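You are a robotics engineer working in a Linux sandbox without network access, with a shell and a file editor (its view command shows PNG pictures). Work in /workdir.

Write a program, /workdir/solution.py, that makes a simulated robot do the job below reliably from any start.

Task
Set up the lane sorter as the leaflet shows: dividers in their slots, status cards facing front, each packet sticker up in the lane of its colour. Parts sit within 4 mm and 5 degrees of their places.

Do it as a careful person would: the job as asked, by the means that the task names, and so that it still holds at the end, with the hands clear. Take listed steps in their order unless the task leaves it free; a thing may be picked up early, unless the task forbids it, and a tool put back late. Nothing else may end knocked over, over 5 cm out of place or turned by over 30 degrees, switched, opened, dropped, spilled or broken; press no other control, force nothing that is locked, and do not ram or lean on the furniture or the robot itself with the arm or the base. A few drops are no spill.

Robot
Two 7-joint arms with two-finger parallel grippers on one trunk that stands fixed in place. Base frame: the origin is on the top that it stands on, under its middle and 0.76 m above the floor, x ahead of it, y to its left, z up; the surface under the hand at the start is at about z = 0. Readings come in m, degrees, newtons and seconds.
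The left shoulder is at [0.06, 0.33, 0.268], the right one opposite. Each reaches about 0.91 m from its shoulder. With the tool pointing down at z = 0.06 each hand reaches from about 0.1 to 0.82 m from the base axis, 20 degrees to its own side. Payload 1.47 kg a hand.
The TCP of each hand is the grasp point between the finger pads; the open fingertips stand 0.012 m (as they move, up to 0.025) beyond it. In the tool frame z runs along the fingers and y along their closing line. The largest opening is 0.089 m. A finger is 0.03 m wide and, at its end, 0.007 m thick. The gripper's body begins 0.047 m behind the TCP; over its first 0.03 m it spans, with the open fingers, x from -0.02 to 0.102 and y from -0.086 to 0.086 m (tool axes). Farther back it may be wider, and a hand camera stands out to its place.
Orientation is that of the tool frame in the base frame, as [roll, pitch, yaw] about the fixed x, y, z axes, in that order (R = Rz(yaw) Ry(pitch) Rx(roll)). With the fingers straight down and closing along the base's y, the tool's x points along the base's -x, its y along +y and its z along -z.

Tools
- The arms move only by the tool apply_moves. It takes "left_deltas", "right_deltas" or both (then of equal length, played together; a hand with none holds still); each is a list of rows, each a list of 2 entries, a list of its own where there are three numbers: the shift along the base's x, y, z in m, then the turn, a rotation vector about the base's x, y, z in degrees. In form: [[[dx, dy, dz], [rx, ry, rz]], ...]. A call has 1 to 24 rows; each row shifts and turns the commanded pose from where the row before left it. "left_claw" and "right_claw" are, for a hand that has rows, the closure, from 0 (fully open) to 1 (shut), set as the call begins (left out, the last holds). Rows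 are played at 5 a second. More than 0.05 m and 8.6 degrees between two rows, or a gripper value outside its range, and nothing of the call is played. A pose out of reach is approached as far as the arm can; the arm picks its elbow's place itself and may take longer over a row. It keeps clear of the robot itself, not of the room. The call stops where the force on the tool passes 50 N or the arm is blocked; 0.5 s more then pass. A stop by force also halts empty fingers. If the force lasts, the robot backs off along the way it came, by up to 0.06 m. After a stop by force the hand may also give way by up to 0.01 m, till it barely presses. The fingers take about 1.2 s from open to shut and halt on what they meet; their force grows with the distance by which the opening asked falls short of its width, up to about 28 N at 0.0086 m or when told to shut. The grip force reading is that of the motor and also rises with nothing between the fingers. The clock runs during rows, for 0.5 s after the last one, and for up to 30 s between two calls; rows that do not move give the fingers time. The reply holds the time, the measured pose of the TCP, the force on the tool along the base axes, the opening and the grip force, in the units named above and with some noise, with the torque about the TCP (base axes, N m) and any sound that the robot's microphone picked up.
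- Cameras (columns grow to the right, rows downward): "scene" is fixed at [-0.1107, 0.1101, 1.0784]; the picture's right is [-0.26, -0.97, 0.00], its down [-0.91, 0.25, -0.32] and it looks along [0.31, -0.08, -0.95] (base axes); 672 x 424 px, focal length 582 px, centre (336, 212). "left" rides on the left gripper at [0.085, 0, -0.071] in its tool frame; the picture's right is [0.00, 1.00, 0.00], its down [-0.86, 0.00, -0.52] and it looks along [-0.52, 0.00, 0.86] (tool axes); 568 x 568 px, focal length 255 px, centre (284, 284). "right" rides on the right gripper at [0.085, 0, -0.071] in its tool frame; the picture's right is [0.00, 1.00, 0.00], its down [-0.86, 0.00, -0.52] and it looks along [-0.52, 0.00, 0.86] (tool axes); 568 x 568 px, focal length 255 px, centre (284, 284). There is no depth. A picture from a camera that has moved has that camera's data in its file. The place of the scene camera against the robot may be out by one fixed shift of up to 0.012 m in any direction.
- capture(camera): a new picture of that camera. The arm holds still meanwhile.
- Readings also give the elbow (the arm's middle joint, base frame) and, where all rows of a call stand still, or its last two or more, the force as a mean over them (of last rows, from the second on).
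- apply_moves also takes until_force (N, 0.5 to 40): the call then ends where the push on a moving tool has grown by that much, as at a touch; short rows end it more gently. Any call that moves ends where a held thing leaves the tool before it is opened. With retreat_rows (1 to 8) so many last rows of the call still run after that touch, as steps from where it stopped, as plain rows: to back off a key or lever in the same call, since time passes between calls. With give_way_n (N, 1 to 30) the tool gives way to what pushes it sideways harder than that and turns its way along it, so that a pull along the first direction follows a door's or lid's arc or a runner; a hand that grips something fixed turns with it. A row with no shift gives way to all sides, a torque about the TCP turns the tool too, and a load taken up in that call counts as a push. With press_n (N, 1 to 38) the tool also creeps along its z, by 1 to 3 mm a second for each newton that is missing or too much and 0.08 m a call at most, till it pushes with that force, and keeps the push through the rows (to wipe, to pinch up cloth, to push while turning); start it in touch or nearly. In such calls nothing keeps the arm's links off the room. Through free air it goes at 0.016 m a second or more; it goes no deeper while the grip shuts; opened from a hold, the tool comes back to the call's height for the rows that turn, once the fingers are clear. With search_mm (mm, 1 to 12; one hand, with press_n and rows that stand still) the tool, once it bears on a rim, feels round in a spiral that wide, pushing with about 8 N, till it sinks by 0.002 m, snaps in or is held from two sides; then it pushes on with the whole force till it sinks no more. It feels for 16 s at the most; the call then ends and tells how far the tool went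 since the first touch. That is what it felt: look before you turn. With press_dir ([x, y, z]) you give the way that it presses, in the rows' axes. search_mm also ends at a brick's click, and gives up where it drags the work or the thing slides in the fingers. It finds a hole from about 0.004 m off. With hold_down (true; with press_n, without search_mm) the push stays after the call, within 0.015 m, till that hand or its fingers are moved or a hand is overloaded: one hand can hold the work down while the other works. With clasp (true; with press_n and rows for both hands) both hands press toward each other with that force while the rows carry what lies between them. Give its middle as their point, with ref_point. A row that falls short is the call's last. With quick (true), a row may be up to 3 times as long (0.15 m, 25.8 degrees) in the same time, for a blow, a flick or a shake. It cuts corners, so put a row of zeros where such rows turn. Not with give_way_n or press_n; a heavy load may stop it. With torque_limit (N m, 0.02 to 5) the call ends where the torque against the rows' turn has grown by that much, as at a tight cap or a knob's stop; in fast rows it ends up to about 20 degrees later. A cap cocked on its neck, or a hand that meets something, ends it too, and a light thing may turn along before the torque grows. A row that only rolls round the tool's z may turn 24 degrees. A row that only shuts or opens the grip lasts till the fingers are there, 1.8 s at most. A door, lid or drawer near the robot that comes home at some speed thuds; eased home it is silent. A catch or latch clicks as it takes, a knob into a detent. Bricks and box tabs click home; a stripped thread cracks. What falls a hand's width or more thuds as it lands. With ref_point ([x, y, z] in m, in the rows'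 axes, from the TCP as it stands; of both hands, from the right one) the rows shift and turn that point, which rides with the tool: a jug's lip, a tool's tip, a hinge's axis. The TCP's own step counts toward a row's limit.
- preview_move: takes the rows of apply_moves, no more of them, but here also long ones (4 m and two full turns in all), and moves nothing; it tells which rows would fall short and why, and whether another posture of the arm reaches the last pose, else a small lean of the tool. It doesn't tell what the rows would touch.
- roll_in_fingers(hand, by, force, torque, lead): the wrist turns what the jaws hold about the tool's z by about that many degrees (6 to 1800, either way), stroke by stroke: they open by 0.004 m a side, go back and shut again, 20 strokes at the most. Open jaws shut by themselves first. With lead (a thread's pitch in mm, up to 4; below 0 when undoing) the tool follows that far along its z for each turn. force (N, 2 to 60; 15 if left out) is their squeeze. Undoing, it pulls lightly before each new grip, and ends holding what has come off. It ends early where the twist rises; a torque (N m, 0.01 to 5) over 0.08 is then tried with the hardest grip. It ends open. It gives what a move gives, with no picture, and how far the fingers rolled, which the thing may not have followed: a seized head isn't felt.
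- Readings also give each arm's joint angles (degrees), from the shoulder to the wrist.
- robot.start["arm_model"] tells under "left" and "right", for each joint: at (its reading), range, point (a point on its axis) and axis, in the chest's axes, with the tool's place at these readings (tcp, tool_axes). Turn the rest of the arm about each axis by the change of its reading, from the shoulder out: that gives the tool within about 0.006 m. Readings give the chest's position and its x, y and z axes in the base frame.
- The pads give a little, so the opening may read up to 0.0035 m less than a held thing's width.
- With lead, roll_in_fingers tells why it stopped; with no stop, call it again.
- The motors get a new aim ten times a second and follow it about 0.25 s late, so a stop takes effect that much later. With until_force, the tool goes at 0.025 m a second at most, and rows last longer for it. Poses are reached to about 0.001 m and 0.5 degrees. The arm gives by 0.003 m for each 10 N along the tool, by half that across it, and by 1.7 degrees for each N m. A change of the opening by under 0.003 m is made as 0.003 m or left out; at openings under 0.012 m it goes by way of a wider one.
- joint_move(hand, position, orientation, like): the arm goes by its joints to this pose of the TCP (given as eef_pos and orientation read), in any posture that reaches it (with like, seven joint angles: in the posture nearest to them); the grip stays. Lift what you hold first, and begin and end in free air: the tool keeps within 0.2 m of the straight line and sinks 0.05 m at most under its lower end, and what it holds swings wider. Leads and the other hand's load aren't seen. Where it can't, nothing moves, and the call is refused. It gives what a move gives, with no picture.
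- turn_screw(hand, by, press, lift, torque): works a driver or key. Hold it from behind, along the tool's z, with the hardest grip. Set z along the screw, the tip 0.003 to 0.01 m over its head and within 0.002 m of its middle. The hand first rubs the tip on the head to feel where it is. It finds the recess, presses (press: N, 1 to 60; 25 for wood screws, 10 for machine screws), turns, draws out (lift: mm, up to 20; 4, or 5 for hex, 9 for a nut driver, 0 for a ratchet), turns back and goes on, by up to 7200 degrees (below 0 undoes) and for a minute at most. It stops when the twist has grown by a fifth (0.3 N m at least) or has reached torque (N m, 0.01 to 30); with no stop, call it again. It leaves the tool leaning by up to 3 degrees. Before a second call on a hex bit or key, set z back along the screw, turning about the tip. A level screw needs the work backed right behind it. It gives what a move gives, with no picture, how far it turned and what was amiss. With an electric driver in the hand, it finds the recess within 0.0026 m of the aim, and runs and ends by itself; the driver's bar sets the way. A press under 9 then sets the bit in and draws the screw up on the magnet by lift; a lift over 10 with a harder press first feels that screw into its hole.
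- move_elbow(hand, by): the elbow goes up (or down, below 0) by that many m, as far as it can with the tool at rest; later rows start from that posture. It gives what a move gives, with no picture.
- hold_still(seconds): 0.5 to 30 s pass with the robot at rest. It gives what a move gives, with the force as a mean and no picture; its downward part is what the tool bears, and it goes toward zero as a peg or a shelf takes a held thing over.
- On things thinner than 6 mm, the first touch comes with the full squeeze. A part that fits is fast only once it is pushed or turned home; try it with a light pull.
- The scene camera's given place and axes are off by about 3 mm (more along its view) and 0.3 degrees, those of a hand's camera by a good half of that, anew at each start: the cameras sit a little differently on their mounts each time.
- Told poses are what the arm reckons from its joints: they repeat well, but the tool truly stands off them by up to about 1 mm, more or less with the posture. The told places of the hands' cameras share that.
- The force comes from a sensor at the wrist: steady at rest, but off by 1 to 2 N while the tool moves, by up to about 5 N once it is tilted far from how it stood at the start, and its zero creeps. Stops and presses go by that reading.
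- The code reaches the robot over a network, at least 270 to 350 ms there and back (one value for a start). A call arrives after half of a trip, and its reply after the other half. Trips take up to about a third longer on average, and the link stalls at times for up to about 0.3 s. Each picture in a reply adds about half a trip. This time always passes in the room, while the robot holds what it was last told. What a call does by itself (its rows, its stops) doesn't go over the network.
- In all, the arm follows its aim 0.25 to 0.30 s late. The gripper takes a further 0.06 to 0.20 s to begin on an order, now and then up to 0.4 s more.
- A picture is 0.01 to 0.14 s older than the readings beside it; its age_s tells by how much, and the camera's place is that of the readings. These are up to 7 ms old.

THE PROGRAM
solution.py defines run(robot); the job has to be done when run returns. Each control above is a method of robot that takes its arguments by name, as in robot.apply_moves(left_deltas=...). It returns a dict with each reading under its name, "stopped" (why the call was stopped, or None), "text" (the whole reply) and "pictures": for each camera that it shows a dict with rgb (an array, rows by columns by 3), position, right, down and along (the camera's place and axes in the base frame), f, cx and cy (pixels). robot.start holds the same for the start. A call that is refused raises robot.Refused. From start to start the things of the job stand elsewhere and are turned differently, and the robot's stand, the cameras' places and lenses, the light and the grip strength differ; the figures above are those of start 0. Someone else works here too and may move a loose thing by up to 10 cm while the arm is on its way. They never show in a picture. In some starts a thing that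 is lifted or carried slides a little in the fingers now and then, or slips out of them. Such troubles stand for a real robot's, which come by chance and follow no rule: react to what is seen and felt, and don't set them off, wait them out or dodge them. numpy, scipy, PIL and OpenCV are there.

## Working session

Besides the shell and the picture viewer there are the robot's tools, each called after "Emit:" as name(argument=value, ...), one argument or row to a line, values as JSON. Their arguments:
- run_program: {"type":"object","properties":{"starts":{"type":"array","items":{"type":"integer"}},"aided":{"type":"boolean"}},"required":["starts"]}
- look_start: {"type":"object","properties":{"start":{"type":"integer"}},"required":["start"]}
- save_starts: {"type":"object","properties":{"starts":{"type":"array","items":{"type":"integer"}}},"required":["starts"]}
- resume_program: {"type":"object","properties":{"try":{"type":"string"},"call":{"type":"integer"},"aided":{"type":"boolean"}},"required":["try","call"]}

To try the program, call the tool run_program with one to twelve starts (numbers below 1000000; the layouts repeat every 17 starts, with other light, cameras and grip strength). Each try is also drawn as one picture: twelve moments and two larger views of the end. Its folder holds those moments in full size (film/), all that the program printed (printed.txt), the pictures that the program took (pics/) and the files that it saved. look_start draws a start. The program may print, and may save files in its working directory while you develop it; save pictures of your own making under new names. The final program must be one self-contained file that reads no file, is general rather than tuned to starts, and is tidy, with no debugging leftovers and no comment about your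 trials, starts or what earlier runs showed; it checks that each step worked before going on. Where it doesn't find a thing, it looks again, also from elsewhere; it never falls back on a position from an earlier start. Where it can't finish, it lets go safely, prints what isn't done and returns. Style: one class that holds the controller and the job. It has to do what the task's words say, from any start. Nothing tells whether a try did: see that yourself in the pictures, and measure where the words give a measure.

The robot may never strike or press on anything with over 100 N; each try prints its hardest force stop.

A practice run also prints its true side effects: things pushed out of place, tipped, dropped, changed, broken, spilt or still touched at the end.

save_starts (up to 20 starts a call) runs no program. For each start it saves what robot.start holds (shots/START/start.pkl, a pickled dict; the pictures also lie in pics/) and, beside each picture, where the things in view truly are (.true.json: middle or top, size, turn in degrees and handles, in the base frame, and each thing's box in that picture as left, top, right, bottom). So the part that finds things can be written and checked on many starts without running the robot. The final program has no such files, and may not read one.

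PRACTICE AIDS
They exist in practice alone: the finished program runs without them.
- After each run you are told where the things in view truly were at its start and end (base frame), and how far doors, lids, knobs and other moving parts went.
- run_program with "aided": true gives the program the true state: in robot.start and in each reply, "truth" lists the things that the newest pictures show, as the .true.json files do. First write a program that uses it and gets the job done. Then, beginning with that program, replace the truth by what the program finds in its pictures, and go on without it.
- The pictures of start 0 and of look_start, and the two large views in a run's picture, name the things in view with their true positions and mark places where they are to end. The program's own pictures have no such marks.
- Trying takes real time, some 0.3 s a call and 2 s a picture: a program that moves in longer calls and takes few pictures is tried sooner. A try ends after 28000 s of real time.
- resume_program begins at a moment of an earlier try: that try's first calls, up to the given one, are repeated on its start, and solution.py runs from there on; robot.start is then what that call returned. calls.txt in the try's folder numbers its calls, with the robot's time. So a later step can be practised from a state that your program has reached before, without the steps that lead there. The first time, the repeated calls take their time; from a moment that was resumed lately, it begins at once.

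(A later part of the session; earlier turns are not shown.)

```bash
cd /workdir && ls && wc -l dev/core.py && sed -n 1,420p dev/core.py
```

```text
dev
pics
runs
shots
solution.py
start0
view
1306 dev/core.py
"""Set up the lane sorter as its leaflet shows: dividers, then status cards, then packets.

Every thing is modelled as a few convex blocks. It is found in the hand cameras' pictures by
trying poses against colour maps, and measured by fitting its edges to those in the picture.
Poses are 4 x 4 matrices in m; the sizes of the things are listed in mm.
"""
from contextlib import suppress
from itertools import permutations, product
from types import SimpleNamespace as Record

import cv2
import numpy as np
from scipy.ndimage import grey_closing
from scipy.optimize import least_squares
from scipy.spatial.transform import Rotation

MM = 0.001
X, Y, Z, YAW, PITCH, ROLL = range(6)

# Rough colour of each kind of surface.
LOOKS = {
    'table': (55, 58, 66), 'grey': (180, 180, 180), 'black': (28, 28, 28),
    'paper': (220, 220, 220), 'rim': (195, 205, 220), 'clear': (80, 80, 80),
    'kraft': (175, 140, 85), 'yellow': (220, 190, 35), 'blue': (75, 135, 220),
    'green': (65, 175, 85), 'red': (220, 70, 60),
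}
LOOK_NAMES = list(LOOKS)
PALETTE = np.array(list(LOOKS.values()), float)
COLOURS = ('yellow', 'blue', 'green', 'red')

# The sorter: x runs from the low front wall to the card holders, y to the left.
FLOOR = 14.5
LANES = (142.5, 47.5, -47.5, -142.5)
DIVIDER_SEATS = (-95, 0, 95)
CARD_SEAT_X, CARD_SEAT_Z = 85, 75
CLEARANCES = {'divider': 0.095, 'card': 0.055, 'packet': 0.045}
# Shifts, along and across the fingers, with which a part is offered to its seat.
SEAT_TRIALS = ((0, 0), (1.5, 0), (-1.5, 0), (0, 1), (0, -1), (3, 0), (-3, 0))
# Seen from behind the fingers, a card seems to stand this much (m) farther along them.
CARD_BIAS = 0.001
# The rack's slots, the packets (length, width, height) and the leaflet's view from above.
DIVIDER_SLOTS = [(0, y, 9) for y in (5, 50, 95)]
CARD_SLOTS = [(x, -68.5, 9) for x in (-75, -25, 25, 75)]
PACKETS = {'yellow': (124, 52, 40), 'blue': (130, 50, 31),
           'green': (120, 54, 35), 'red': (126, 48, 46)}
TRAY_FLOOR = 4
PRINT_CONTRAST = 0.035
LEAFLET_LEAN = 60
LEAFLET_STICKERS = [(54.5, y) for y in (-89.4, -118.9, -148.5, -178.0)]

# A hand's frame is the tool's, flipped so that z points up and the camera sits at -x.
TOOL_DOWN = np.diag([-1.0, 1.0, -1.0])
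FULL_OPENING = 0.089
FINGER_THICKNESS = 0.008
SHOULDER_X, SHOULDER_Y = 0.06, 0.33
WRIST_MIDDLE = -15
CARRY_Z = 0.22
OPEN_X = 0.26  # from here outward a hand can turn without meeting the robot
# A fallen divider: how far the fingertips reach past its face, and where it changes hands.
PINCH_DEPTH = 0.008
HANDOVER_PLACE = (0.34, 0.0, 0.27)
HANDS_APART = 0.05

BLOCK_FACES = ((0, 1, 3, 2), (4, 6, 7, 5), (0, 4, 5, 1), (2, 3, 7, 6), (0, 2, 6, 4), (1, 5, 7, 3))
BLOCK_EDGES = [(a, a + bit) for a in range(8) for bit in (1, 2, 4) if not a & bit]


class LaneSorterJob:
    """The controller and the job."""

    def __init__(self, robot):
        self.robot = robot
        self.left, self.right = (
            Record(side=side, sign=sign, parent=None, load=None, span=0, mount=np.zeros(6))
            for side, sign in (('left', 1), ('right', -1)))
        self.take_readings(robot.start)
        self.failed_grips = set()
        self.base = self.model_base()
        self.rack = self.model_rack()
        self.leaflet = self.model_leaflet()
        self.dividers = [self.model_divider(number) for number in (1, 2, 3)]
        self.cards = {colour: self.model_card(colour) for colour in COLOURS}
        self.packets = {colour: self.model_packet(colour) for colour in COLOURS}
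        self.parts = [*self.dividers, *self.cards.values(), *self.packets.values()]
        for part in self.parts:
            part.grip, part.done, part.last_place = part.grips[0], False, None

    # ---- The job ---------------------------------------------------------------------------

    def run(self):
        try:
            self.prepare()
            for _ in range(3):
                for part in self.parts:
                    if not part.done:
                        self.install(part)
                if self.inspect():
                    break
        except (RuntimeError, self.robot.Refused) as trouble:
            print(f'Stopped: {trouble}.')
        self.finish()

    def prepare(self):
        """Find the sorter, read the leaflet and give each part its seat."""
        self.use(self.right)
        self.locate(self.right, self.base, (0.29, 0.0))
        self.calibrate(self.right)
        order = self.read_leaflet()
        print('Lanes from left to right:', ', '.join(order))
        for divider, y in zip(self.dividers, DIVIDER_SEATS):
            divider.seat = self.pose_mm(0, y, FLOOR)
        for colour, y in zip(order, LANES):
            self.cards[colour].seat = self.pose_mm(CARD_SEAT_X, y, CARD_SEAT_Z)
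            self.packets[colour].seat = self.pose_mm(0, y, FLOOR)
        # Tallest packet first: it can be gripped over the top of any that lies close by.
        self.parts = [*self.dividers, *(self.cards[colour] for colour in order),
                      *sorted(self.packets.values(), key=lambda packet: -packet.height)]
        self.use(self.left)
        self.calibrate(self.left)

    def calibrate(self, hand):
        """Learn how the hand's camera sits on its mount, from three views of the sorter."""
        for attempt in range(3):
            x, y = self.base.local[:2, 3]
            views = []
            for aside, z, yaw in ((0.06, 0.22, 30), (0, 0.28, 120), (-0.06, 0.22, 210)):
                self.travel(hand, self.pose(max(x, OPEN_X), y + hand.sign * aside, z,
                                            hand.sign * (yaw + 15 * attempt)))
                views.append(self.look(hand))
            if self.fit_mount(hand, views):
                return
            self.locate(hand, self.base, (x, y))
        raise RuntimeError(f'the views of the {hand.side} camera do not agree')

    def read_leaflet(self):
        """The colours of the lanes from left to right, from the leaflet's view from above."""
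        x, y = self.base.local[:2, 3]
        for ahead, aside in ((0.14, -0.05), (0.2, -0.1), (0.08, 0.05), (0.14, -0.2), (0.14, 0.2)):
            self.travel(self.right, self.pose(min(x + ahead, 0.48), y + aside, 0.32, 0, -20))
            view = self.look(self.right)
            if not self.search(self.leaflet, view, (x + 0.2, y), 0.22):
                continue
            maps = self.colour_maps(view)
            pixels = self.project(view, self.carry(self.leaflet.local, self.leaflet.stickers))
            for order in permutations(COLOURS):
                if all(self.lookup(maps[colour], pixel) > 0.3
                       for colour, pixel in zip(order, pixels)):
                    return order
        raise RuntimeError('the leaflet cannot be read')

    def install(self, part):
        """Bring a part to its seat; after any trouble look for it anew and start over."""
        lost = part.local is None
        for _ in range(8):
            hand = chosen = part.hand
            try:
                self.use(hand)
                if not lost or self.find(hand, part):
                    self.pick(hand, part)
                else:
                    self.find_fallen(hand, part)
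                    hand = self.take_up(hand, part)
                self.place(hand, part)
                part.done = self.check(hand, part)
                if part.done:
                    return
                print(f'The {part.name} does not sit right yet.')
                lost = False
            except (RuntimeError, self.robot.Refused) as trouble:
                print(f'The {part.name}: {trouble}.')
                for each in (self.left, self.right):
                    self.put_back(each)
                lost = part.hand is chosen or part.local is None
        raise RuntimeError(f'the {part.name} will not go to its seat')

    def pick(self, hand, part):
        """Measure a part from above, go down round it, grip it and lift it."""
        self.choose_grip(hand, part)
        view = self.look_at(hand, part)
        if not self.track(part, view, (X, Y, YAW, part.tilt)):
            raise RuntimeError('it is not where it was')
        if part.kind == 'card':
            self.turn_by_print(part, view)
            self.choose_grip(hand, part)
        left, right = self.finger_margins(part, view)
        opening = part.width + left + right
        aim = part.grip @ self.pose(y=(left - right) / 2)
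        self.come_over(hand, part, self.where(part) @ aim, 0.04, opening)
        self.confirm(hand, part)
        goal = self.level(self.where(part) @ aim)
        if self.feel_down(hand, goal, 3) and hand.local[Z, 3] > goal[Z, 3] + 0.004:
            if abs(left - right) > 0.002:
                self.draw_aside(hand, part, np.sign(left - right))
            raise RuntimeError('the fingers met something')
        self.confirm(hand, part)
        self.grasp(hand, part, part.width)
        part.origin = Record(parent=part.parent, local=part.local)
        self.take_on(hand, part)
        self.move(hand, self.level(hand.local, rise=0.035), step=0.015)

    def confirm(self, hand, part):
        """Make sure from close by that the part stands in line between the fingers."""
        free = {'divider': (Y, YAW), 'card': (X, YAW), 'packet': (X, Y, YAW)}[part.kind]
        if not self.track(part, self.look(hand), (*free, part.tilt), reach=5):
            raise RuntimeError('it is not between the fingers')

    def place(self, hand, part):
        """Lower the held part into its seat, and let go once it bears there."""
        for attempt, (along, across) in enumerate(SEAT_TRIALS):
            goal = self.where(self.base) @ part.seat @ np.linalg.inv(part.local)
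            viewpoint = self.level(goal, CARRY_Z)
            if part.kind == 'card':
                viewpoint[:2, 3] += 0.4 * (self.base.local[:2, 3] - viewpoint[:2, 3])
            self.travel(hand, viewpoint)
            if not self.track(self.base, self.look(hand)):
                self.locate(hand, self.base, self.base.local[:2, 3])
                continue
            goal = self.where(self.base) @ part.seat @ np.linalg.inv(part.local)
            goal = goal @ self.pose_mm(along, across)
            self.come_over(hand, part, goal, CLEARANCES[part.kind])
            touched = self.feel_down(hand, self.pose(z=-0.006) @ goal,
                                     3 if part.kind == 'packet' else 5)
            # A part that has slid down in the fingers bears early; the check after it tells.
            allowance = 0.011 if part.kind == 'packet' or attempt == 0 else 0.022
            seated = touched and hand.local[Z, 3] < goal[Z, 3] + allowance
            if seated and (attempt > 0 or part.kind == 'packet' or self.base_stayed(hand)):
                self.let_go(hand, self.base)
                return
            print(f'The {part.name} did not come to rest in its seat; lifting it again.')
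        raise RuntimeError('it does not go in')

    def base_stayed(self, hand):
        """Whether the sorter is still where it was measured; if not, a plate would fall over."""
        before = self.base.local
        seen = self.track(self.base, self.look(hand), reach=5)
        moved, self.base.local = self.difference(before, self.base.local)[0], before
        return seen and moved < 0.004

    def check(self, hand, part):
        """Look at a part that was just let go, and say whether it sits in its seat."""
        return self.is_seated(part, self.look_at(hand, part), 0.0025)

    def is_seated(self, part, view, tolerance):
        before = part.local
        if part.kind == 'packet':
            seen = self.track(part, view, (X, Y, YAW, Z))
        else:
            part.local = part.seat
            seen = self.track(part, view, (Z, PITCH) if part.kind == 'divider' else (Z, ROLL))
            if part.kind == 'card':
                self.turn_by_print(part, view)
        if not seen:
            part.local = before
        *aside, up = part.local[:3, 3] - part.seat[:3, 3]
        turn = self.difference(part.local, part.seat)[1]
        down = up < (0.0035 if part.kind == 'card' else 0.006)
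        return seen and down and np.hypot(*aside) < tolerance and turn < 3.5

    def inspect(self):
        """Look into each lane once more, and mark what has left its seat as not done."""
        hand = self.right
        self.use(hand)
        confirmed = set()
        for packet in self.packets.values():
            view = self.look_at(hand, packet)
            confirmed |= {part.name for part in self.parts
                          if abs(part.seat[Y, 3] - packet.seat[Y, 3]) < 0.05
                          and self.is_seated(part, view, 0.0035)}
        for part in self.parts:
            if part.name not in confirmed:
                self.use(part.hand)
                part.done = self.is_seated(part, self.look_at(part.hand, part), 0.0035)
        return all(part.done for part in self.parts)

    def finish(self):
        for hand in (self.left, self.right):
            try:
                self.put_back(hand)
                self.park(hand)
            except (RuntimeError, self.robot.Refused) as trouble:
                print(f'The {hand.side} hand could not be cleared away: {trouble}.')
        undone = [part.name for part in self.parts if not part.done]
        print('Not done: ' + ', '.join(undone) if undone else 'The lane sorter is set up.')

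    # ---- Looking for things ----------------------------------------------------------------

    def locate(self, hand, thing, centre, z=0.0):
        """Search for a thing round a point, from one viewpoint after another."""
        x, y = centre
        for aside, height, yaw in ((0, 0.34, 20), (0, 0.3, 110), (0, 0.32, 200),
                                   (-0.15, 0.36, 160), (0.12, 0.38, 60)):
            self.travel(hand, self.pose(np.clip(x, OPEN_X, 0.42), y + hand.sign * aside, height,
                                        hand.sign * yaw))
            if self.search(thing, self.look(hand), centre, 0.24, z):
                return
        raise RuntimeError(f'the {thing.name} is not to be seen')

    def find(self, hand, part):
        """Look for a part that is still to be installed; say whether it stands ready to pick."""
        middle = self.base.local[:2, 3]
        if part.local is not None:
            part.last_place = self.where(part)[:2, 3]
        if part.kind == 'packet':
            centre = middle + (0.08, -0.33) if part.local is None else part.last_place
            self.locate(hand, part, centre, TRAY_FLOOR * MM)
            self.attach(part, self.base)
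            if (np.abs(part.local[:2, 3]) < (0.09, 0.2)).all():
                part.local[Z, 3] = FLOOR * MM
            else:
                self.attach(part, None)
            return True
        centre = middle + (0.06, 0.35) if self.rack.local is None else self.rack.local[:2, 3]
        self.locate(hand, self.rack, centre)
        for aside, yaw in ((-0.04, 180), (0.02, 150), (-0.08, 90)):
            x, y = self.rack.local[:2, 3]
            self.travel(hand, self.pose(max(x, OPEN_X), y + aside, CARRY_Z, yaw))
            view = self.look(hand)
            self.track(self.rack, view)
            self.take_stock(view)
            if part.local is not None:
                return True
        # One that slipped from the fingers may have dropped into its seat.
        part.parent, part.local = self.base, part.seat
        if not self.check(hand, part):
            part.local = None
        return part.local is not None

    def take_stock(self, view):
        """Tell the waiting plates their slots; if a divider is missing, the first gets none."""
        waiting = [part for part in self.parts if part.kind != 'packet' and not part.done]
        for part in waiting:
            part.parent, part.local = self.rack, None
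        slots = DIVIDER_SLOTS[::-1]
        for part in reversed(waiting):
            if part.kind == 'card':
                poses = [self.rack.local @ self.pose_mm(*slot) for slot in CARD_SLOTS]
                places = np.array([(*pose[:2, 3], self.angles(pose)[0]) for pose in poses])
                scores = self.probe(part, view, places, poses[0][Z, 3])
                choices = [CARD_SLOTS[index] for index in np.argsort(-scores)]
            else:
                choices = slots
            while choices and part.local is None:
                slot = part.local = self.pose_mm(*choices.pop(0))
                seen = self.track(part, view)
                aside = (part.local - slot)[:3, 3] @ part.grips[0][:3, Y]
                if not seen or abs(aside) > 0.006:
                    part.local = None

    def look_at(self, hand, part):
        """A view of a part from above, of a plate from a little aside; it finds the sorter too."""
        for _ in range(3):
            viewpoint = self.level(self.where(part) @ part.grip, CARRY_Z)
            if part.kind != 'packet':
                centre = self.base.local[:2, 3] if part.parent is self.base else (1, 0)
                aside = viewpoint[:2, Y] * 0.06
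                viewpoint[:2, 3] += aside * np.copysign(1, aside @ (centre - viewpoint[:2, 3]))
            self.travel(hand, viewpoint, FULL_OPENING if part.kind == 'packet' else None)
            view = self.look(hand)
            if part.parent is not self.base or self.track(self.base, view):
                return view
            self.locate(hand, self.base, self.base.local[:2, 3])
        raise RuntimeError('the sorter cannot be made out')

    # ---- Gripping --------------------------------------------------------------------------

    def choose_grip(self, hand, part):
        """Choose the hand's pose in the part's frame to suit both taking it and seating it."""
        cards_stand = any(card.done for card in self.cards.values())
        choices = []
        for grip in part.grips:
            ends = self.level(self.where(part) @ grip), self.base.local @ part.seat @ grip
            camera_over_cards = cards_stand and grip[X, X] < -0.5
            if not camera_over_cards and (hand.side, id(grip)) not in self.failed_grips:
                oddness = 1500 * abs(grip[X, 3]) + 4 * abs(self.angles(grip)[1])
                choices.append((oddness + sum(self.strain(hand, end) for end in ends), grip, ends))
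        for _, grip, ends in sorted(choices, key=lambda choice: choice[0]):
            if all(self.plan(hand, end)[1] for end in ends):
                part.grip = grip
                return
        part.hand = self.other(hand)
        raise RuntimeError(f'it is out of the reach of the {hand.side} hand')

    def finger_margins(self, part, view):
        """How wide of a part to keep the fingers, on its left and on its right."""
        if part.kind != 'packet':
            return 0.01, 0.01
        if part.parent is self.base:
            return 0.004, 0.004
        pose = self.where(part) @ part.grip
        room = {1: np.inf, -1: np.inf}
        for other in self.packets.values():
            if other is part or other.done:
                continue
            tracked = other.local is not None and self.track(other, view)
            if tracked or self.search(other, view, pose[:2, 3], 0.2, TRAY_FLOOR * MM):
                x, y, _ = self.carry(np.linalg.inv(pose) @ self.where(other), other.points).T
                for side in room:
                    beside = side * y[(np.abs(x) < 0.02) & (side * y > 0)]
                    room[side] = (beside - part.width / 2).min(initial=room[side])
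        return [np.clip((room[side] - FINGER_THICKNESS) / 2, 0.002, 0.012) for side in room]

    def draw_aside(self, hand, part, side):
        """With a finger resting on a lower neighbour, draw the packet away by its upper edge."""
        self.move(hand, self.level(hand.local, rise=0.0015))
        self.grasp(hand, part, part.width)
        self.move(hand, hand.local @ self.pose(y=side * 0.01), step=0.005, until_force=5)
        self.set_opening(hand, part.width + 0.008)

    def set_opening(self, hand, opening):
        self.move(hand, hand.local, opening=opening)

    def grasp(self, hand, part, span):
        """Close the fingers on a part that is so wide between them; on a packet, gently."""
        before, hand.span = hand.opening, span
        self.set_opening(hand, span - 0.006 if part.kind == 'packet' else max(span - 0.012, 0))
        if not self.holds(hand):
            self.set_opening(hand, before)
            raise RuntimeError('the grip missed')

    @staticmethod
```

```bash
cd /workdir && sed -n 420,870p dev/core.py
```

```text
    @staticmethod
    def holds(hand):
        return max(hand.span - 0.0045, 0.001) < hand.opening < hand.span + 0.004

    def take_on(self, hand, part):
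        """Note that the hand holds the part at its grip, centred and squared by the fingers."""
        self.attach(part, hand)
        hand.load = part
        along, _, up = self.carry(part.local, part.grip[:3, 3])
        along -= CARD_BIAS if part.kind == 'card' else 0
        part.local = self.pose(along, 0, up) @ np.linalg.inv(part.grip)

    def let_go(self, hand, support):
        part, hand.load = hand.load, None
        self.attach(part, support)
        self.set_opening(hand, hand.span + (0.005 if part.kind == 'packet' else 0.018))

    def put_back(self, hand):
        """Set down what the hand still holds where it was taken from."""
        part = hand.load
        if part is None:
            return
        support = part.origin.parent
        pose = part.origin.local if support is None else support.local @ part.origin.local
        goal = pose @ np.linalg.inv(part.local)
        with suppress(RuntimeError):
            self.come_over(hand, part, goal, 0.06)
        with suppress(RuntimeError):
            if hand.load:
                self.feel_down(hand, self.level(hand.local, goal[Z, 3] - 0.006), 3)
        if hand.load:
            self.let_go(hand, support)

    # ---- A divider that has fallen ---------------------------------------------------------

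    def find_fallen(self, hand, part):
        """Look from three sides round where a divider was lost, then round what was found."""
        if part.kind == 'divider' and part.last_place is not None:
            centre = part.last_place
            for _ in range(3):
                views = []
                for yaw in (210, 120, 30):
                    self.travel(hand, self.pose(np.clip(centre[X], OPEN_X, 0.42), centre[Y], 0.25,
                                                hand.sign * yaw), FULL_OPENING)
                    views.append(self.look(hand))
                    self.track(self.base, views[-1], reach=5)
                pose, score = self.search_fallen(part, views, centre)
                if score < 0.4:
                    centre = (centre + self.rack.local[:2, 3]) / 2
                elif np.linalg.norm(pose[:2, 3] - centre) > 0.06:
                    centre = pose[:2, 3]
                else:
                    part.parent, part.local = None, pose
                    return
        raise RuntimeError('it is not to be found')

    def take_up(self, hand, part):
        """Lift a fallen divider; return the hand that in the end holds it by its upper edge."""
        hand, grip, span, opening = self.choose_way_up(hand, part)
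        goal = part.local @ grip
        above = goal @ self.pose(z=0.15)
        self.travel(hand, above, opening)
        if not self.is_at(hand, above):
            raise RuntimeError('the hand did not get where it should')
        # The fingertips come forward as they close.
        advance = self.fingertip(span) - self.fingertip(opening)
        self.feel_down(hand, goal @ self.pose(z=-advance), 3)
        self.move(hand, hand.local @ self.pose(z=advance))
        self.grasp(hand, part, span)
        part.grip = grip
        self.take_on(hand, part)
        self.move(hand, self.pose(z=0.03) @ hand.local @ self.pose(z=0.03), step=0.01)
        if span > part.width:
            hand = self.hand_over(hand, part)
        # Either end may go to the front.
        ways = [part.local, part.local @ self.pose(yaw=180)]
        part.local = min(ways, key=lambda way: self.strain(
            hand, self.base.local @ part.seat @ np.linalg.inv(way)))
        part.grip = np.linalg.inv(part.local)
        return hand

    def choose_way_up(self, hand, part):
        """A grip that has room round it: by the faces if the divider leans, else by its edges."""
        options = []
        for along, yaw in product((0, 15, -15, 30, -30, 45, -45), (0, 180)):
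            options.append((self.pose_mm(along, 0, 66, yaw), part.width, 0.012, abs(along)))
        rise = self.fingertip(part.height) + part.width / 2 - PINCH_DEPTH
        for along, yaw, roll in product((50, 35, 20, 5), (0, 180), (90, -90)):
            grip = (self.pose(0, 0, part.height / 2, yaw, 0, roll)
                    @ self.pose(-along * MM, 0, rise))
            options += [(grip, part.height, PINCH_DEPTH - part.width, 100 - along)]
        obstacles = self.obstacles(part)
        choices = []
        for (grip, span, spare, oddness), margin in product(options, (0.007, 0.005, 0.003)):
            goal, opening = part.local @ grip, span + 2 * margin
            advance = self.fingertip(span) - self.fingertip(opening)
            room = min(self.headroom(goal @ self.pose(z=-advance), opening, obstacles), 0.003)
            lean = np.degrees(np.arccos(np.clip(goal[Z, Z], -1, 1)))
            if lean < 55 and room > -spare - 0.003:
                cost = oddness + 2 * lean - 8000 * room - 10000 * margin
                choices.append((cost, goal, (grip, span, opening)))
        for hand in (hand, self.other(hand)) if choices else ():
            self.use(hand)
            choices.sort(key=lambda choice: choice[0] + self.strain(hand, choice[1]))
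            for _, goal, choice in choices[:12]:
                if all(self.plan(hand, goal @ self.pose(z=back))[1] for back in (0, 0.15)):
                    return hand, *choice
        raise RuntimeError('there is no room to take it up')

    def obstacles(self, part):
        """Points on the other things' edges, and on the ground round a part."""
        steps = np.arange(-0.2, 0.2, 0.004)
        ground = np.array(list(product(*(part.local[:2, 3, None] + steps), [0.0])))
        for thing in (self.rack, self.base):
            *half, top = thing.corners[:8].max(0)
            spots = self.carry(np.linalg.inv(thing.local), ground)[:, :2]
            ground[(np.abs(spots) < half).all(1), Z] = top
        return np.concatenate([ground, *(self.carry(self.where(thing), thing.points)
                                         for thing in self.known_things() if thing is not part)])

    def headroom(self, pose, opening, obstacles):
        """How far a hand at this pose could go on along its fingers without meeting anything."""
        x, y, z = self.carry(np.linalg.inv(pose), obstacles).T
        outward = (np.abs(y) - opening / 2) / MM
        fingers = np.interp(outward, (-2, -1, 8, 17, 26, 42, 43), (60, 0, 0, 36, 36, 61, 999)) * MM
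        underside = np.where(np.abs(x) < 0.017, fingers - self.fingertip(opening), 1)
        body = (-0.102 < x) & (x < 0.021) & (np.abs(y) < 0.06)
        return (np.where(body, np.minimum(underside, 0.047), underside) - z).min()

    def hand_over(self, giver, part):
        """Hold out a divider by its edges, for the other hand to take it by its faces."""
        taker = self.other(giver)
        self.travel(giver, self.pose(*HANDOVER_PLACE, roll=-45 * giver.sign) @ self.pose(yaw=180))
        # The hands meet back to back and at a right angle.
        along, _, depth = self.carry(part.local, np.array([0, 0, part.height / 2]))
        part.local = (self.pose(along, 0, depth, 180, 0, 90 * giver.sign)
                      @ self.pose(z=-part.height / 2))
        part.grip = self.pose(min(along - HANDS_APART, 0)) @ part.grips[0]
        goal = self.where(part) @ part.grip
        self.travel(taker, goal @ self.pose(z=0.12), 0.03)
        if self.feel_down(taker, goal, 3):
            self.move(taker, goal @ self.pose(z=0.12))
            raise RuntimeError('the other hand met something')
        self.grasp(taker, part, part.width)
        self.let_go(giver, None)
        self.take_on(taker, part)
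        self.move(giver, giver.local @ self.pose(z=0.1))
        self.use(taker)
        return taker

    # ---- Poses -----------------------------------------------------------------------------

    @staticmethod
    def pose(x=0.0, y=0.0, z=0.0, yaw=0.0, pitch=0.0, roll=0.0):
        matrix = np.eye(4)
        matrix[:3, :3] = Rotation.from_euler('ZYX', (yaw, pitch, roll), degrees=True).as_matrix()
        matrix[:3, 3] = x, y, z
        return matrix

    def pose_mm(self, x=0.0, y=0.0, z=0.0, *angles):
        return self.pose(x * MM, y * MM, z * MM, *angles)

    @staticmethod
    def angles(pose):
        """Yaw, pitch and roll of a pose."""
        return Rotation.from_matrix(pose[:3, :3]).as_euler('ZYX', degrees=True)

    @staticmethod
    def carry(pose, points):
        return points @ pose[:3, :3].T + pose[:3, 3]

    @staticmethod
    def difference(first, second):
        """Distance (m) and turn (degrees) between two poses."""
        turn = Rotation.from_matrix(first[:3, :3].T @ second[:3, :3]).magnitude()
        return np.linalg.norm(first[:3, 3] - second[:3, 3]), np.degrees(turn)

    def where(self, thing):
        """Pose in the robot's frame; a thing rides with its parent: rack, sorter or hand."""
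        return thing.local if thing.parent is None else self.where(thing.parent) @ thing.local

    def known_things(self):
        things = (self.base, self.rack, self.leaflet, *self.parts)
        return [thing for thing in things if thing.local is not None]

    def attach(self, thing, parent):
        pose = self.where(thing)
        thing.parent = parent
        thing.local = pose if parent is None else np.linalg.inv(self.where(parent)) @ pose

    # ---- Models ----------------------------------------------------------------------------

    @staticmethod
    def block(xs, ys, zs):
        return np.array(list(product(sorted(xs), sorted(ys), sorted(zs))), float)

    @staticmethod
    def fence(xs, ys, z, margin):
        """Pairs of points, just inside and just outside a rectangle's sides."""
        steps = (np.arange(8) + 1) / 9
        pairs = []
        for step, side in product(steps, (0, 1)):
            inward = margin * np.array((1, -1)) * (1 - 2 * side)
            pairs.append([(xs[side] + d, np.interp(step, (0, 1), ys), z) for d in inward])
            pairs.append([(np.interp(step, (0, 1), xs), ys[side] + d, z) for d in inward])
        return np.array(pairs)

    @staticmethod
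    def model(name, blocks, probes, agreement=0.5, corner_radius=0, thin=False, **details):
        """A thing made of blocks (corners, look or six looks), with probes to find it by.

        A probe is a colour map's name, a weight, and pairs of points of which the first
        is higher in that map than the second. Agreement is the share of its edges that
        must show in a picture for it to count as seen. Of a thin thing, only the outline is used.
        """
        planes, looks, points, directions = [], [], [], []
        for corners, look in blocks:
            faces = corners[np.array(BLOCK_FACES)] * MM
            normals = np.cross(faces[:, 2] - faces[:, 0], faces[:, 3] - faces[:, 1])
            normals /= np.linalg.norm(normals, axis=1, keepdims=True)
            planes.append(np.c_[normals, -(normals * faces.mean(1)).sum(1)])
            looks.append([LOOK_NAMES.index(each) for each in np.broadcast_to(look, 6)])
            for start, end in corners[np.array(BLOCK_EDGES)]:
                length = np.linalg.norm(end - start)
                straight = length - 2 * corner_radius
                count = int(straight / 4)
                for step in range(count):
                    direction = (end - start) / length
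                    distance = corner_radius + straight * (step + 0.5) / count
                    points.append((start + direction * distance) * MM)
                    directions.append(direction)
        return Record(
            name=name, parent=None, local=None, planes=np.array(planes), looks=np.array(looks),
            corners=np.concatenate([corners for corners, _ in blocks]) * MM,
            points=np.array(points), directions=np.array(directions), agreement=agreement,
            thin=thin,
            probes=[(key, weight, np.array(pairs, float) * MM) for key, weight, pairs in probes],
            **details)

    def model_base(self):
        blocks = [(self.block((-88, 90), (-198, 198), (0, FLOOR)), 'grey'),
                  (self.block((-88, -80), (-198, 198), (FLOOR, 28)), 'grey'),
                  (self.block((80, 90), (-198, 198), (FLOOR, 75.5)), 'grey')]
        for side in (-1, 1):
            wall = self.block((-80, 80), (190 * side, 198 * side), (FLOOR, 70))
            wall[[1, 3], Z] = 40
            blocks.append((wall, 'grey'))
        for y in DIVIDER_SEATS:
            blocks.append((self.block((-80, -71), (y - 5.6, y + 5.6), (FLOOR, 40)), 'black'))
            blocks.append((self.block((71, 80), (y - 5.6, y + 5.6), (FLOOR, 56)), 'black'))
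        for y in LANES:
            blocks.append((self.block((86.5, 90), (y - 43.5, y + 43.5), (75.5, 105)), 'black'))
            blocks.append((self.block((80, 86.5), (y - 36, y + 36), (75.5, 80)), 'black'))
            for side in (-1, 1):
                post = self.block((80, 86.5), (y + 36 * side, y + 43.5 * side), (75.5, 104))
                blocks.append((post, 'black'))
        walls = self.fence((-88, 86), (-198, 198), 0, 12)
        walls[..., Z] = np.interp(walls[..., X], (-76, -60, 74), (28, 44, 74))
        holders = [((55, y + d, 50), (86, y + d, 92)) for y in LANES for d in (-25, 25)]
        ribs = [((x, y + d, z), (x, y, z))
                for y in DIVIDER_SEATS for d in (-25, 25) for x, z in ((-75, 36), (75, 48))]
        probes = [('light', 0.65, walls), ('light', 0.2, holders), ('light', 0.15, ribs)]
        return self.model('sorter base', blocks, probes)

    def model_rack(self):
        blocks = [(self.block((-100, 100), (-115, 115), (8.8, 9)), 'kraft')]
        for (x, y, z), side in product(CARD_SLOTS, (-1, 1)):
            clip = self.block((x + 1.5 * side, x + 5.5 * side), (y - 31, y + 31), (z, z + 18))
            blocks.append((clip, 'kraft'))
        cards = [((x, y + d, z + 45), (x, d - y, z + 45))
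                 for x, y, z in CARD_SLOTS for d in (-20, 20)]
        probes = [('kraft', 0.7, self.fence((-100, 100), (-115, 115), 9, 10)),
                  ('vivid', 0.3, cards)]
        return self.model('rack', blocks, probes, agreement=0.3)

    def model_leaflet(self):
        """The sheet leans back from its lower edge, which is at the origin."""
        lean = self.pose(z=8, pitch=-LEAFLET_LEAN)
        sheet = self.carry(lean, self.block((0, 297), (-210, 210), (-1, 0)))
        border = self.carry(lean, self.fence((0, 297), (-210, 210), 0, 14))
        stickers = self.carry(lean, np.array([(*spot, 0) for spot in LEAFLET_STICKERS])) * MM
        return self.model('leaflet', [(sheet, 'paper')], [('light', 1, border)], agreement=0.15,
                          stickers=stickers)

    def model_divider(self, number):
        plate = self.block((-79, 79), (-1.5, 1.5), (0, 65))
        looks = ('rim', 'rim', 'clear', 'clear', 'rim', 'rim')
        return self.model(f'divider {number}', [(plate, looks)], [], corner_radius=6,
                          kind='divider', hand=self.left, width=0.003, height=0.065,
                          grips=[self.pose_mm(0, 0, 66, yaw) for yaw in (0, 180)],
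                          tilt=ROLL)

    def model_card(self, colour):
        """The print is on the face toward -x."""
        plate = self.block((-1, 1), (-39, 39), (0, 60))
        border = self.fence((-39, 39), (15, 60), 0, 8)[..., (Z, X, Y)]
        return self.model(f'{colour} card', [(plate, colour)], [(colour, 1, border)], thin=True,
                          kind='card', hand=self.left, width=0.002, height=0.06,
                          grips=[self.pose_mm(0, 0, 63, yaw, pitch)
                                 for yaw in (90, 270) for pitch in (0, 15, -15)],
                          tilt=PITCH)

    def model_packet(self, colour):
        """The sticker is at the end toward -x, the white label at the other."""
        length, width, height = PACKETS[colour]
        sticker = -0.243 * length + np.array((-23, 23)), (-21, 21)
        label = 0.228 * length + np.array((-28, 28)), (-18, 18)
        # The card is rounded and dented, so its outline lies a little inside the full size.
        x, y = length / 2 - 0.8, width / 2 - 0.8
        box = self.block((-x, x), (-y, y), (0, height))
        blocks = [(box, 'kraft'), (self.block(*sticker, (height, height + 0.1)), colour),
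                  (self.block(*label, (height, height + 0.1)), 'paper')]
        probes = [(colour, 0.6, self.fence(*sticker, height, 6)),
                  ('light', 0.4, self.fence(*label, height, 5))]
        depth = max(12, height - 22)
        grip_z = (height - depth) * MM + self.fingertip(width * MM)
        return self.model(f'{colour} packet', blocks, probes, agreement=0.42,
                          kind='packet', hand=self.right, width=width * MM, height=height * MM,
                          grips=[self.pose(ahead, 0, grip_z) for ahead in (0, 0.02, 0.04)],
                          tilt=Z)

    @staticmethod
    def fingertip(opening):
        """How far the fingertips stand beyond the TCP at this opening."""
        return np.sqrt(0.055 ** 2 - (opening / 2 - 0.009) ** 2) - 0.0299

    # ---- Pictures --------------------------------------------------------------------------

    def look(self, hand):
        """A new view of the hand's camera, with a mask of what the gripper leaves free."""
        self.take_readings(self.robot.hold_still(seconds=0.5))
        picture = self.robot.capture(camera=hand.side)['pictures'][hand.side]
        told = np.eye(4)
        axes = np.array([picture['right'], picture['down'], picture['along']], float).T
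        told[:3, :3] = Rotation.from_matrix(axes).as_matrix()
        told[:3, 3] = picture['position']
        image = cv2.GaussianBlur(picture['rgb'].astype(np.float32), (0, 0), 0.7)
        view = Record(hand=hand, told=told, image=image, focal=picture['f'], maps=None,
                      centre=np.array([picture['cx'], picture['cy']]) - 0.5)
        half, tip = hand.opening / 2, -self.fingertip(hand.opening)
        knuckle = tip + 0.061
        pieces = [self.block((-0.021, 0.02), (-0.04, 0.04), (0.047, 0.07))]
        for side in (-1, 1):
            finger = self.block((-0.016, 0.016), (0, 1), (tip, tip + 0.036))
            finger[:, Y] = side * (half + np.tile((0, 0, 0.008, 0.017), 2))
            link = self.block((-0.016, 0.016), (0, 1), (tip + 0.036, knuckle + 0.012))
            link[:, Y] = side * np.tile((half, 0.008, half + 0.026, half + 0.034), 2)
            pieces += [finger, link]
        blocked = np.zeros(image.shape[:2], np.uint8)
        for piece in pieces:
            pixels = self.project(view, self.carry(hand.local, piece))
            cv2.fillConvexPoly(blocked, cv2.convexHull(pixels.round().astype(np.int32)), 1)
        blocked[int(view.centre[1] + 0.70 * view.focal):] = 1
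        blocked[0] = blocked[:, 0] = blocked[:, -1] = 1
        view.free = cv2.dilate(blocked, np.ones((13, 13), np.uint8)) == 0
        return view

    def camera(self, view):
        """The camera's pose: the told one, corrected by how it sits on its mount."""
        return view.told @ self.pose_mm(*view.hand.mount)

    def project(self, view, points):
        camera = self.camera(view)
        seen = (points - camera[:3, 3]) @ camera[:3, :3]
        return seen[..., :2] / np.maximum(seen[..., 2:], 1e-4) * view.focal + view.centre

    @staticmethod
    def lookup(array, pixels, *layer):
        """Nearest values; pixels outside the picture take those of its border."""
        rows = np.clip(pixels[..., 1] + 0.5, 0, array.shape[0] - 1).astype(int)
        columns = np.clip(pixels[..., 0] + 0.5, 0, array.shape[1] - 1).astype(int)
        return array[(rows, columns, *layer)]

    @staticmethod
    def chroma(rgb):
        return (rgb - rgb.mean(-1, keepdims=True)) / (rgb.sum(-1, keepdims=True) + 20)

    def colour_maps(self, view):
        """How much each pixel looks like each colour, like kraft, and light (0 to about 1)."""
        if view.maps is None:
            image = cv2.GaussianBlur(view.image, (0, 0), 1.0)
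            chroma = self.chroma(image)
            view.maps = {}
            for name in (*COLOURS, 'kraft'):
                wanted = self.chroma(np.array(LOOKS[name], np.float32))
                size = np.linalg.norm(wanted)
                along = chroma @ wanted / size
                across = np.sqrt(np.maximum((chroma ** 2).sum(-1) - along ** 2, 0))
                view.maps[name] = np.clip((along - 1.5 * across) / size, 0, 1)
            view.maps['vivid'] = np.max([view.maps[name] for name in COLOURS], axis=0)
            view.maps['light'] = 0.5 * np.log(image.min(-1) + 15)
            for values in view.maps.values():
                values[~view.free] = np.nan
        return view.maps

    def strange_lines(self, view):
        """For eight directions, how clearly a light line runs that is no edge of a known thing."""
        shade = view.image[..., 2] / float(np.percentile(view.image, 90))
        xx, xy, yy = (cv2.Sobel(shade, -1, 2 - order, order, scale=0.25) for order in range(3))
        known = np.zeros((8, *shade.shape), np.uint8)
        for thing in self.known_things():
            outline = self.outline(view, thing)
            columns, rows = self.edge_pixels(outline, self.where(thing)).round().astype(int).T
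            known[self.direction(outline.normals) - 4, rows, columns] = 1
        lines = []
        for way in range(8):
            cos, sin = float(np.cos(way * np.pi / 8)), float(np.sin(way * np.pi / 8))
            reach = np.array([round(4 * cos), round(4 * sin)])
            stroke = cv2.line(np.zeros((9, 9), np.float32), 4 - reach, 4 + reach, 1)
            across = xx * sin ** 2 - 2 * xy * sin * cos + yy * cos ** 2
            ridge = cv2.filter2D(-across - np.abs(xx + yy - across), -1, stroke / stroke.sum())
            line = np.maximum(ridge, 0) / (np.abs(ridge) + 0.006)
            explained = cv2.dilate(known[[way - 1, way, way - 7]].max(0), np.ones((5, 5)))
            lines.append(np.where(view.free, np.minimum(line, 1 - 0.75 * explained), 0.15))
        return np.array(lines, np.float32)

    @staticmethod
    def direction(steps):
        """In which of eight directions these steps in a picture run."""
        return np.round(np.arctan2(steps[..., 1], steps[..., 0]) * 8 / np.pi).astype(int) % 8

    def cast(self, view, pixels):
        """Depth, look and normal of the known surface that shows at each of these pixels."""
        camera = self.camera(view)
        rays = np.c_[(pixels - view.centre) / view.focal, np.ones(len(pixels))] @ camera[:3, :3].T
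        depth = np.full(len(pixels), np.inf)
        look = np.full(len(pixels), LOOK_NAMES.index('table'))
        normal = np.zeros((len(pixels), 3))
        for thing in self.known_things():
            inverse = np.linalg.inv(self.where(thing))
            height = thing.planes @ (inverse @ camera[:, 3])
            slope = (thing.planes[..., :3] @ (inverse[:3, :3] @ rays.T)) + 1e-12
            reach = -height[..., None] / slope
            entries = np.where(slope < 0, reach, -np.inf)
            entry, leave = entries.max(1), np.where(slope > 0, reach, np.inf).min(1)
            entry[(entry > leave) | (entry < 0)] = np.inf
            hit = np.flatnonzero(entry.min(0) < depth)
            block = entry[:, hit].argmin(0)
            face = entries[block, :, hit].argmax(1)
            depth[hit] = entry[block, hit]
            look[hit] = thing.looks[block, face]
            normal[hit] = thing.planes[block, face, :3] @ inverse[:3, :3]
        return depth, look, normal

    def unhidden(self, view, points):
        """Indices of the points that neither the gripper nor a known thing hides."""
        pixels = self.project(view, points)
        free = np.flatnonzero(self.lookup(view.free, pixels))
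        camera = self.camera(view)
        depth = (points[free] - camera[:3, 3]) @ camera[:3, 2]
        return free[self.cast(view, pixels[free])[0] > depth - 0.0005]
```

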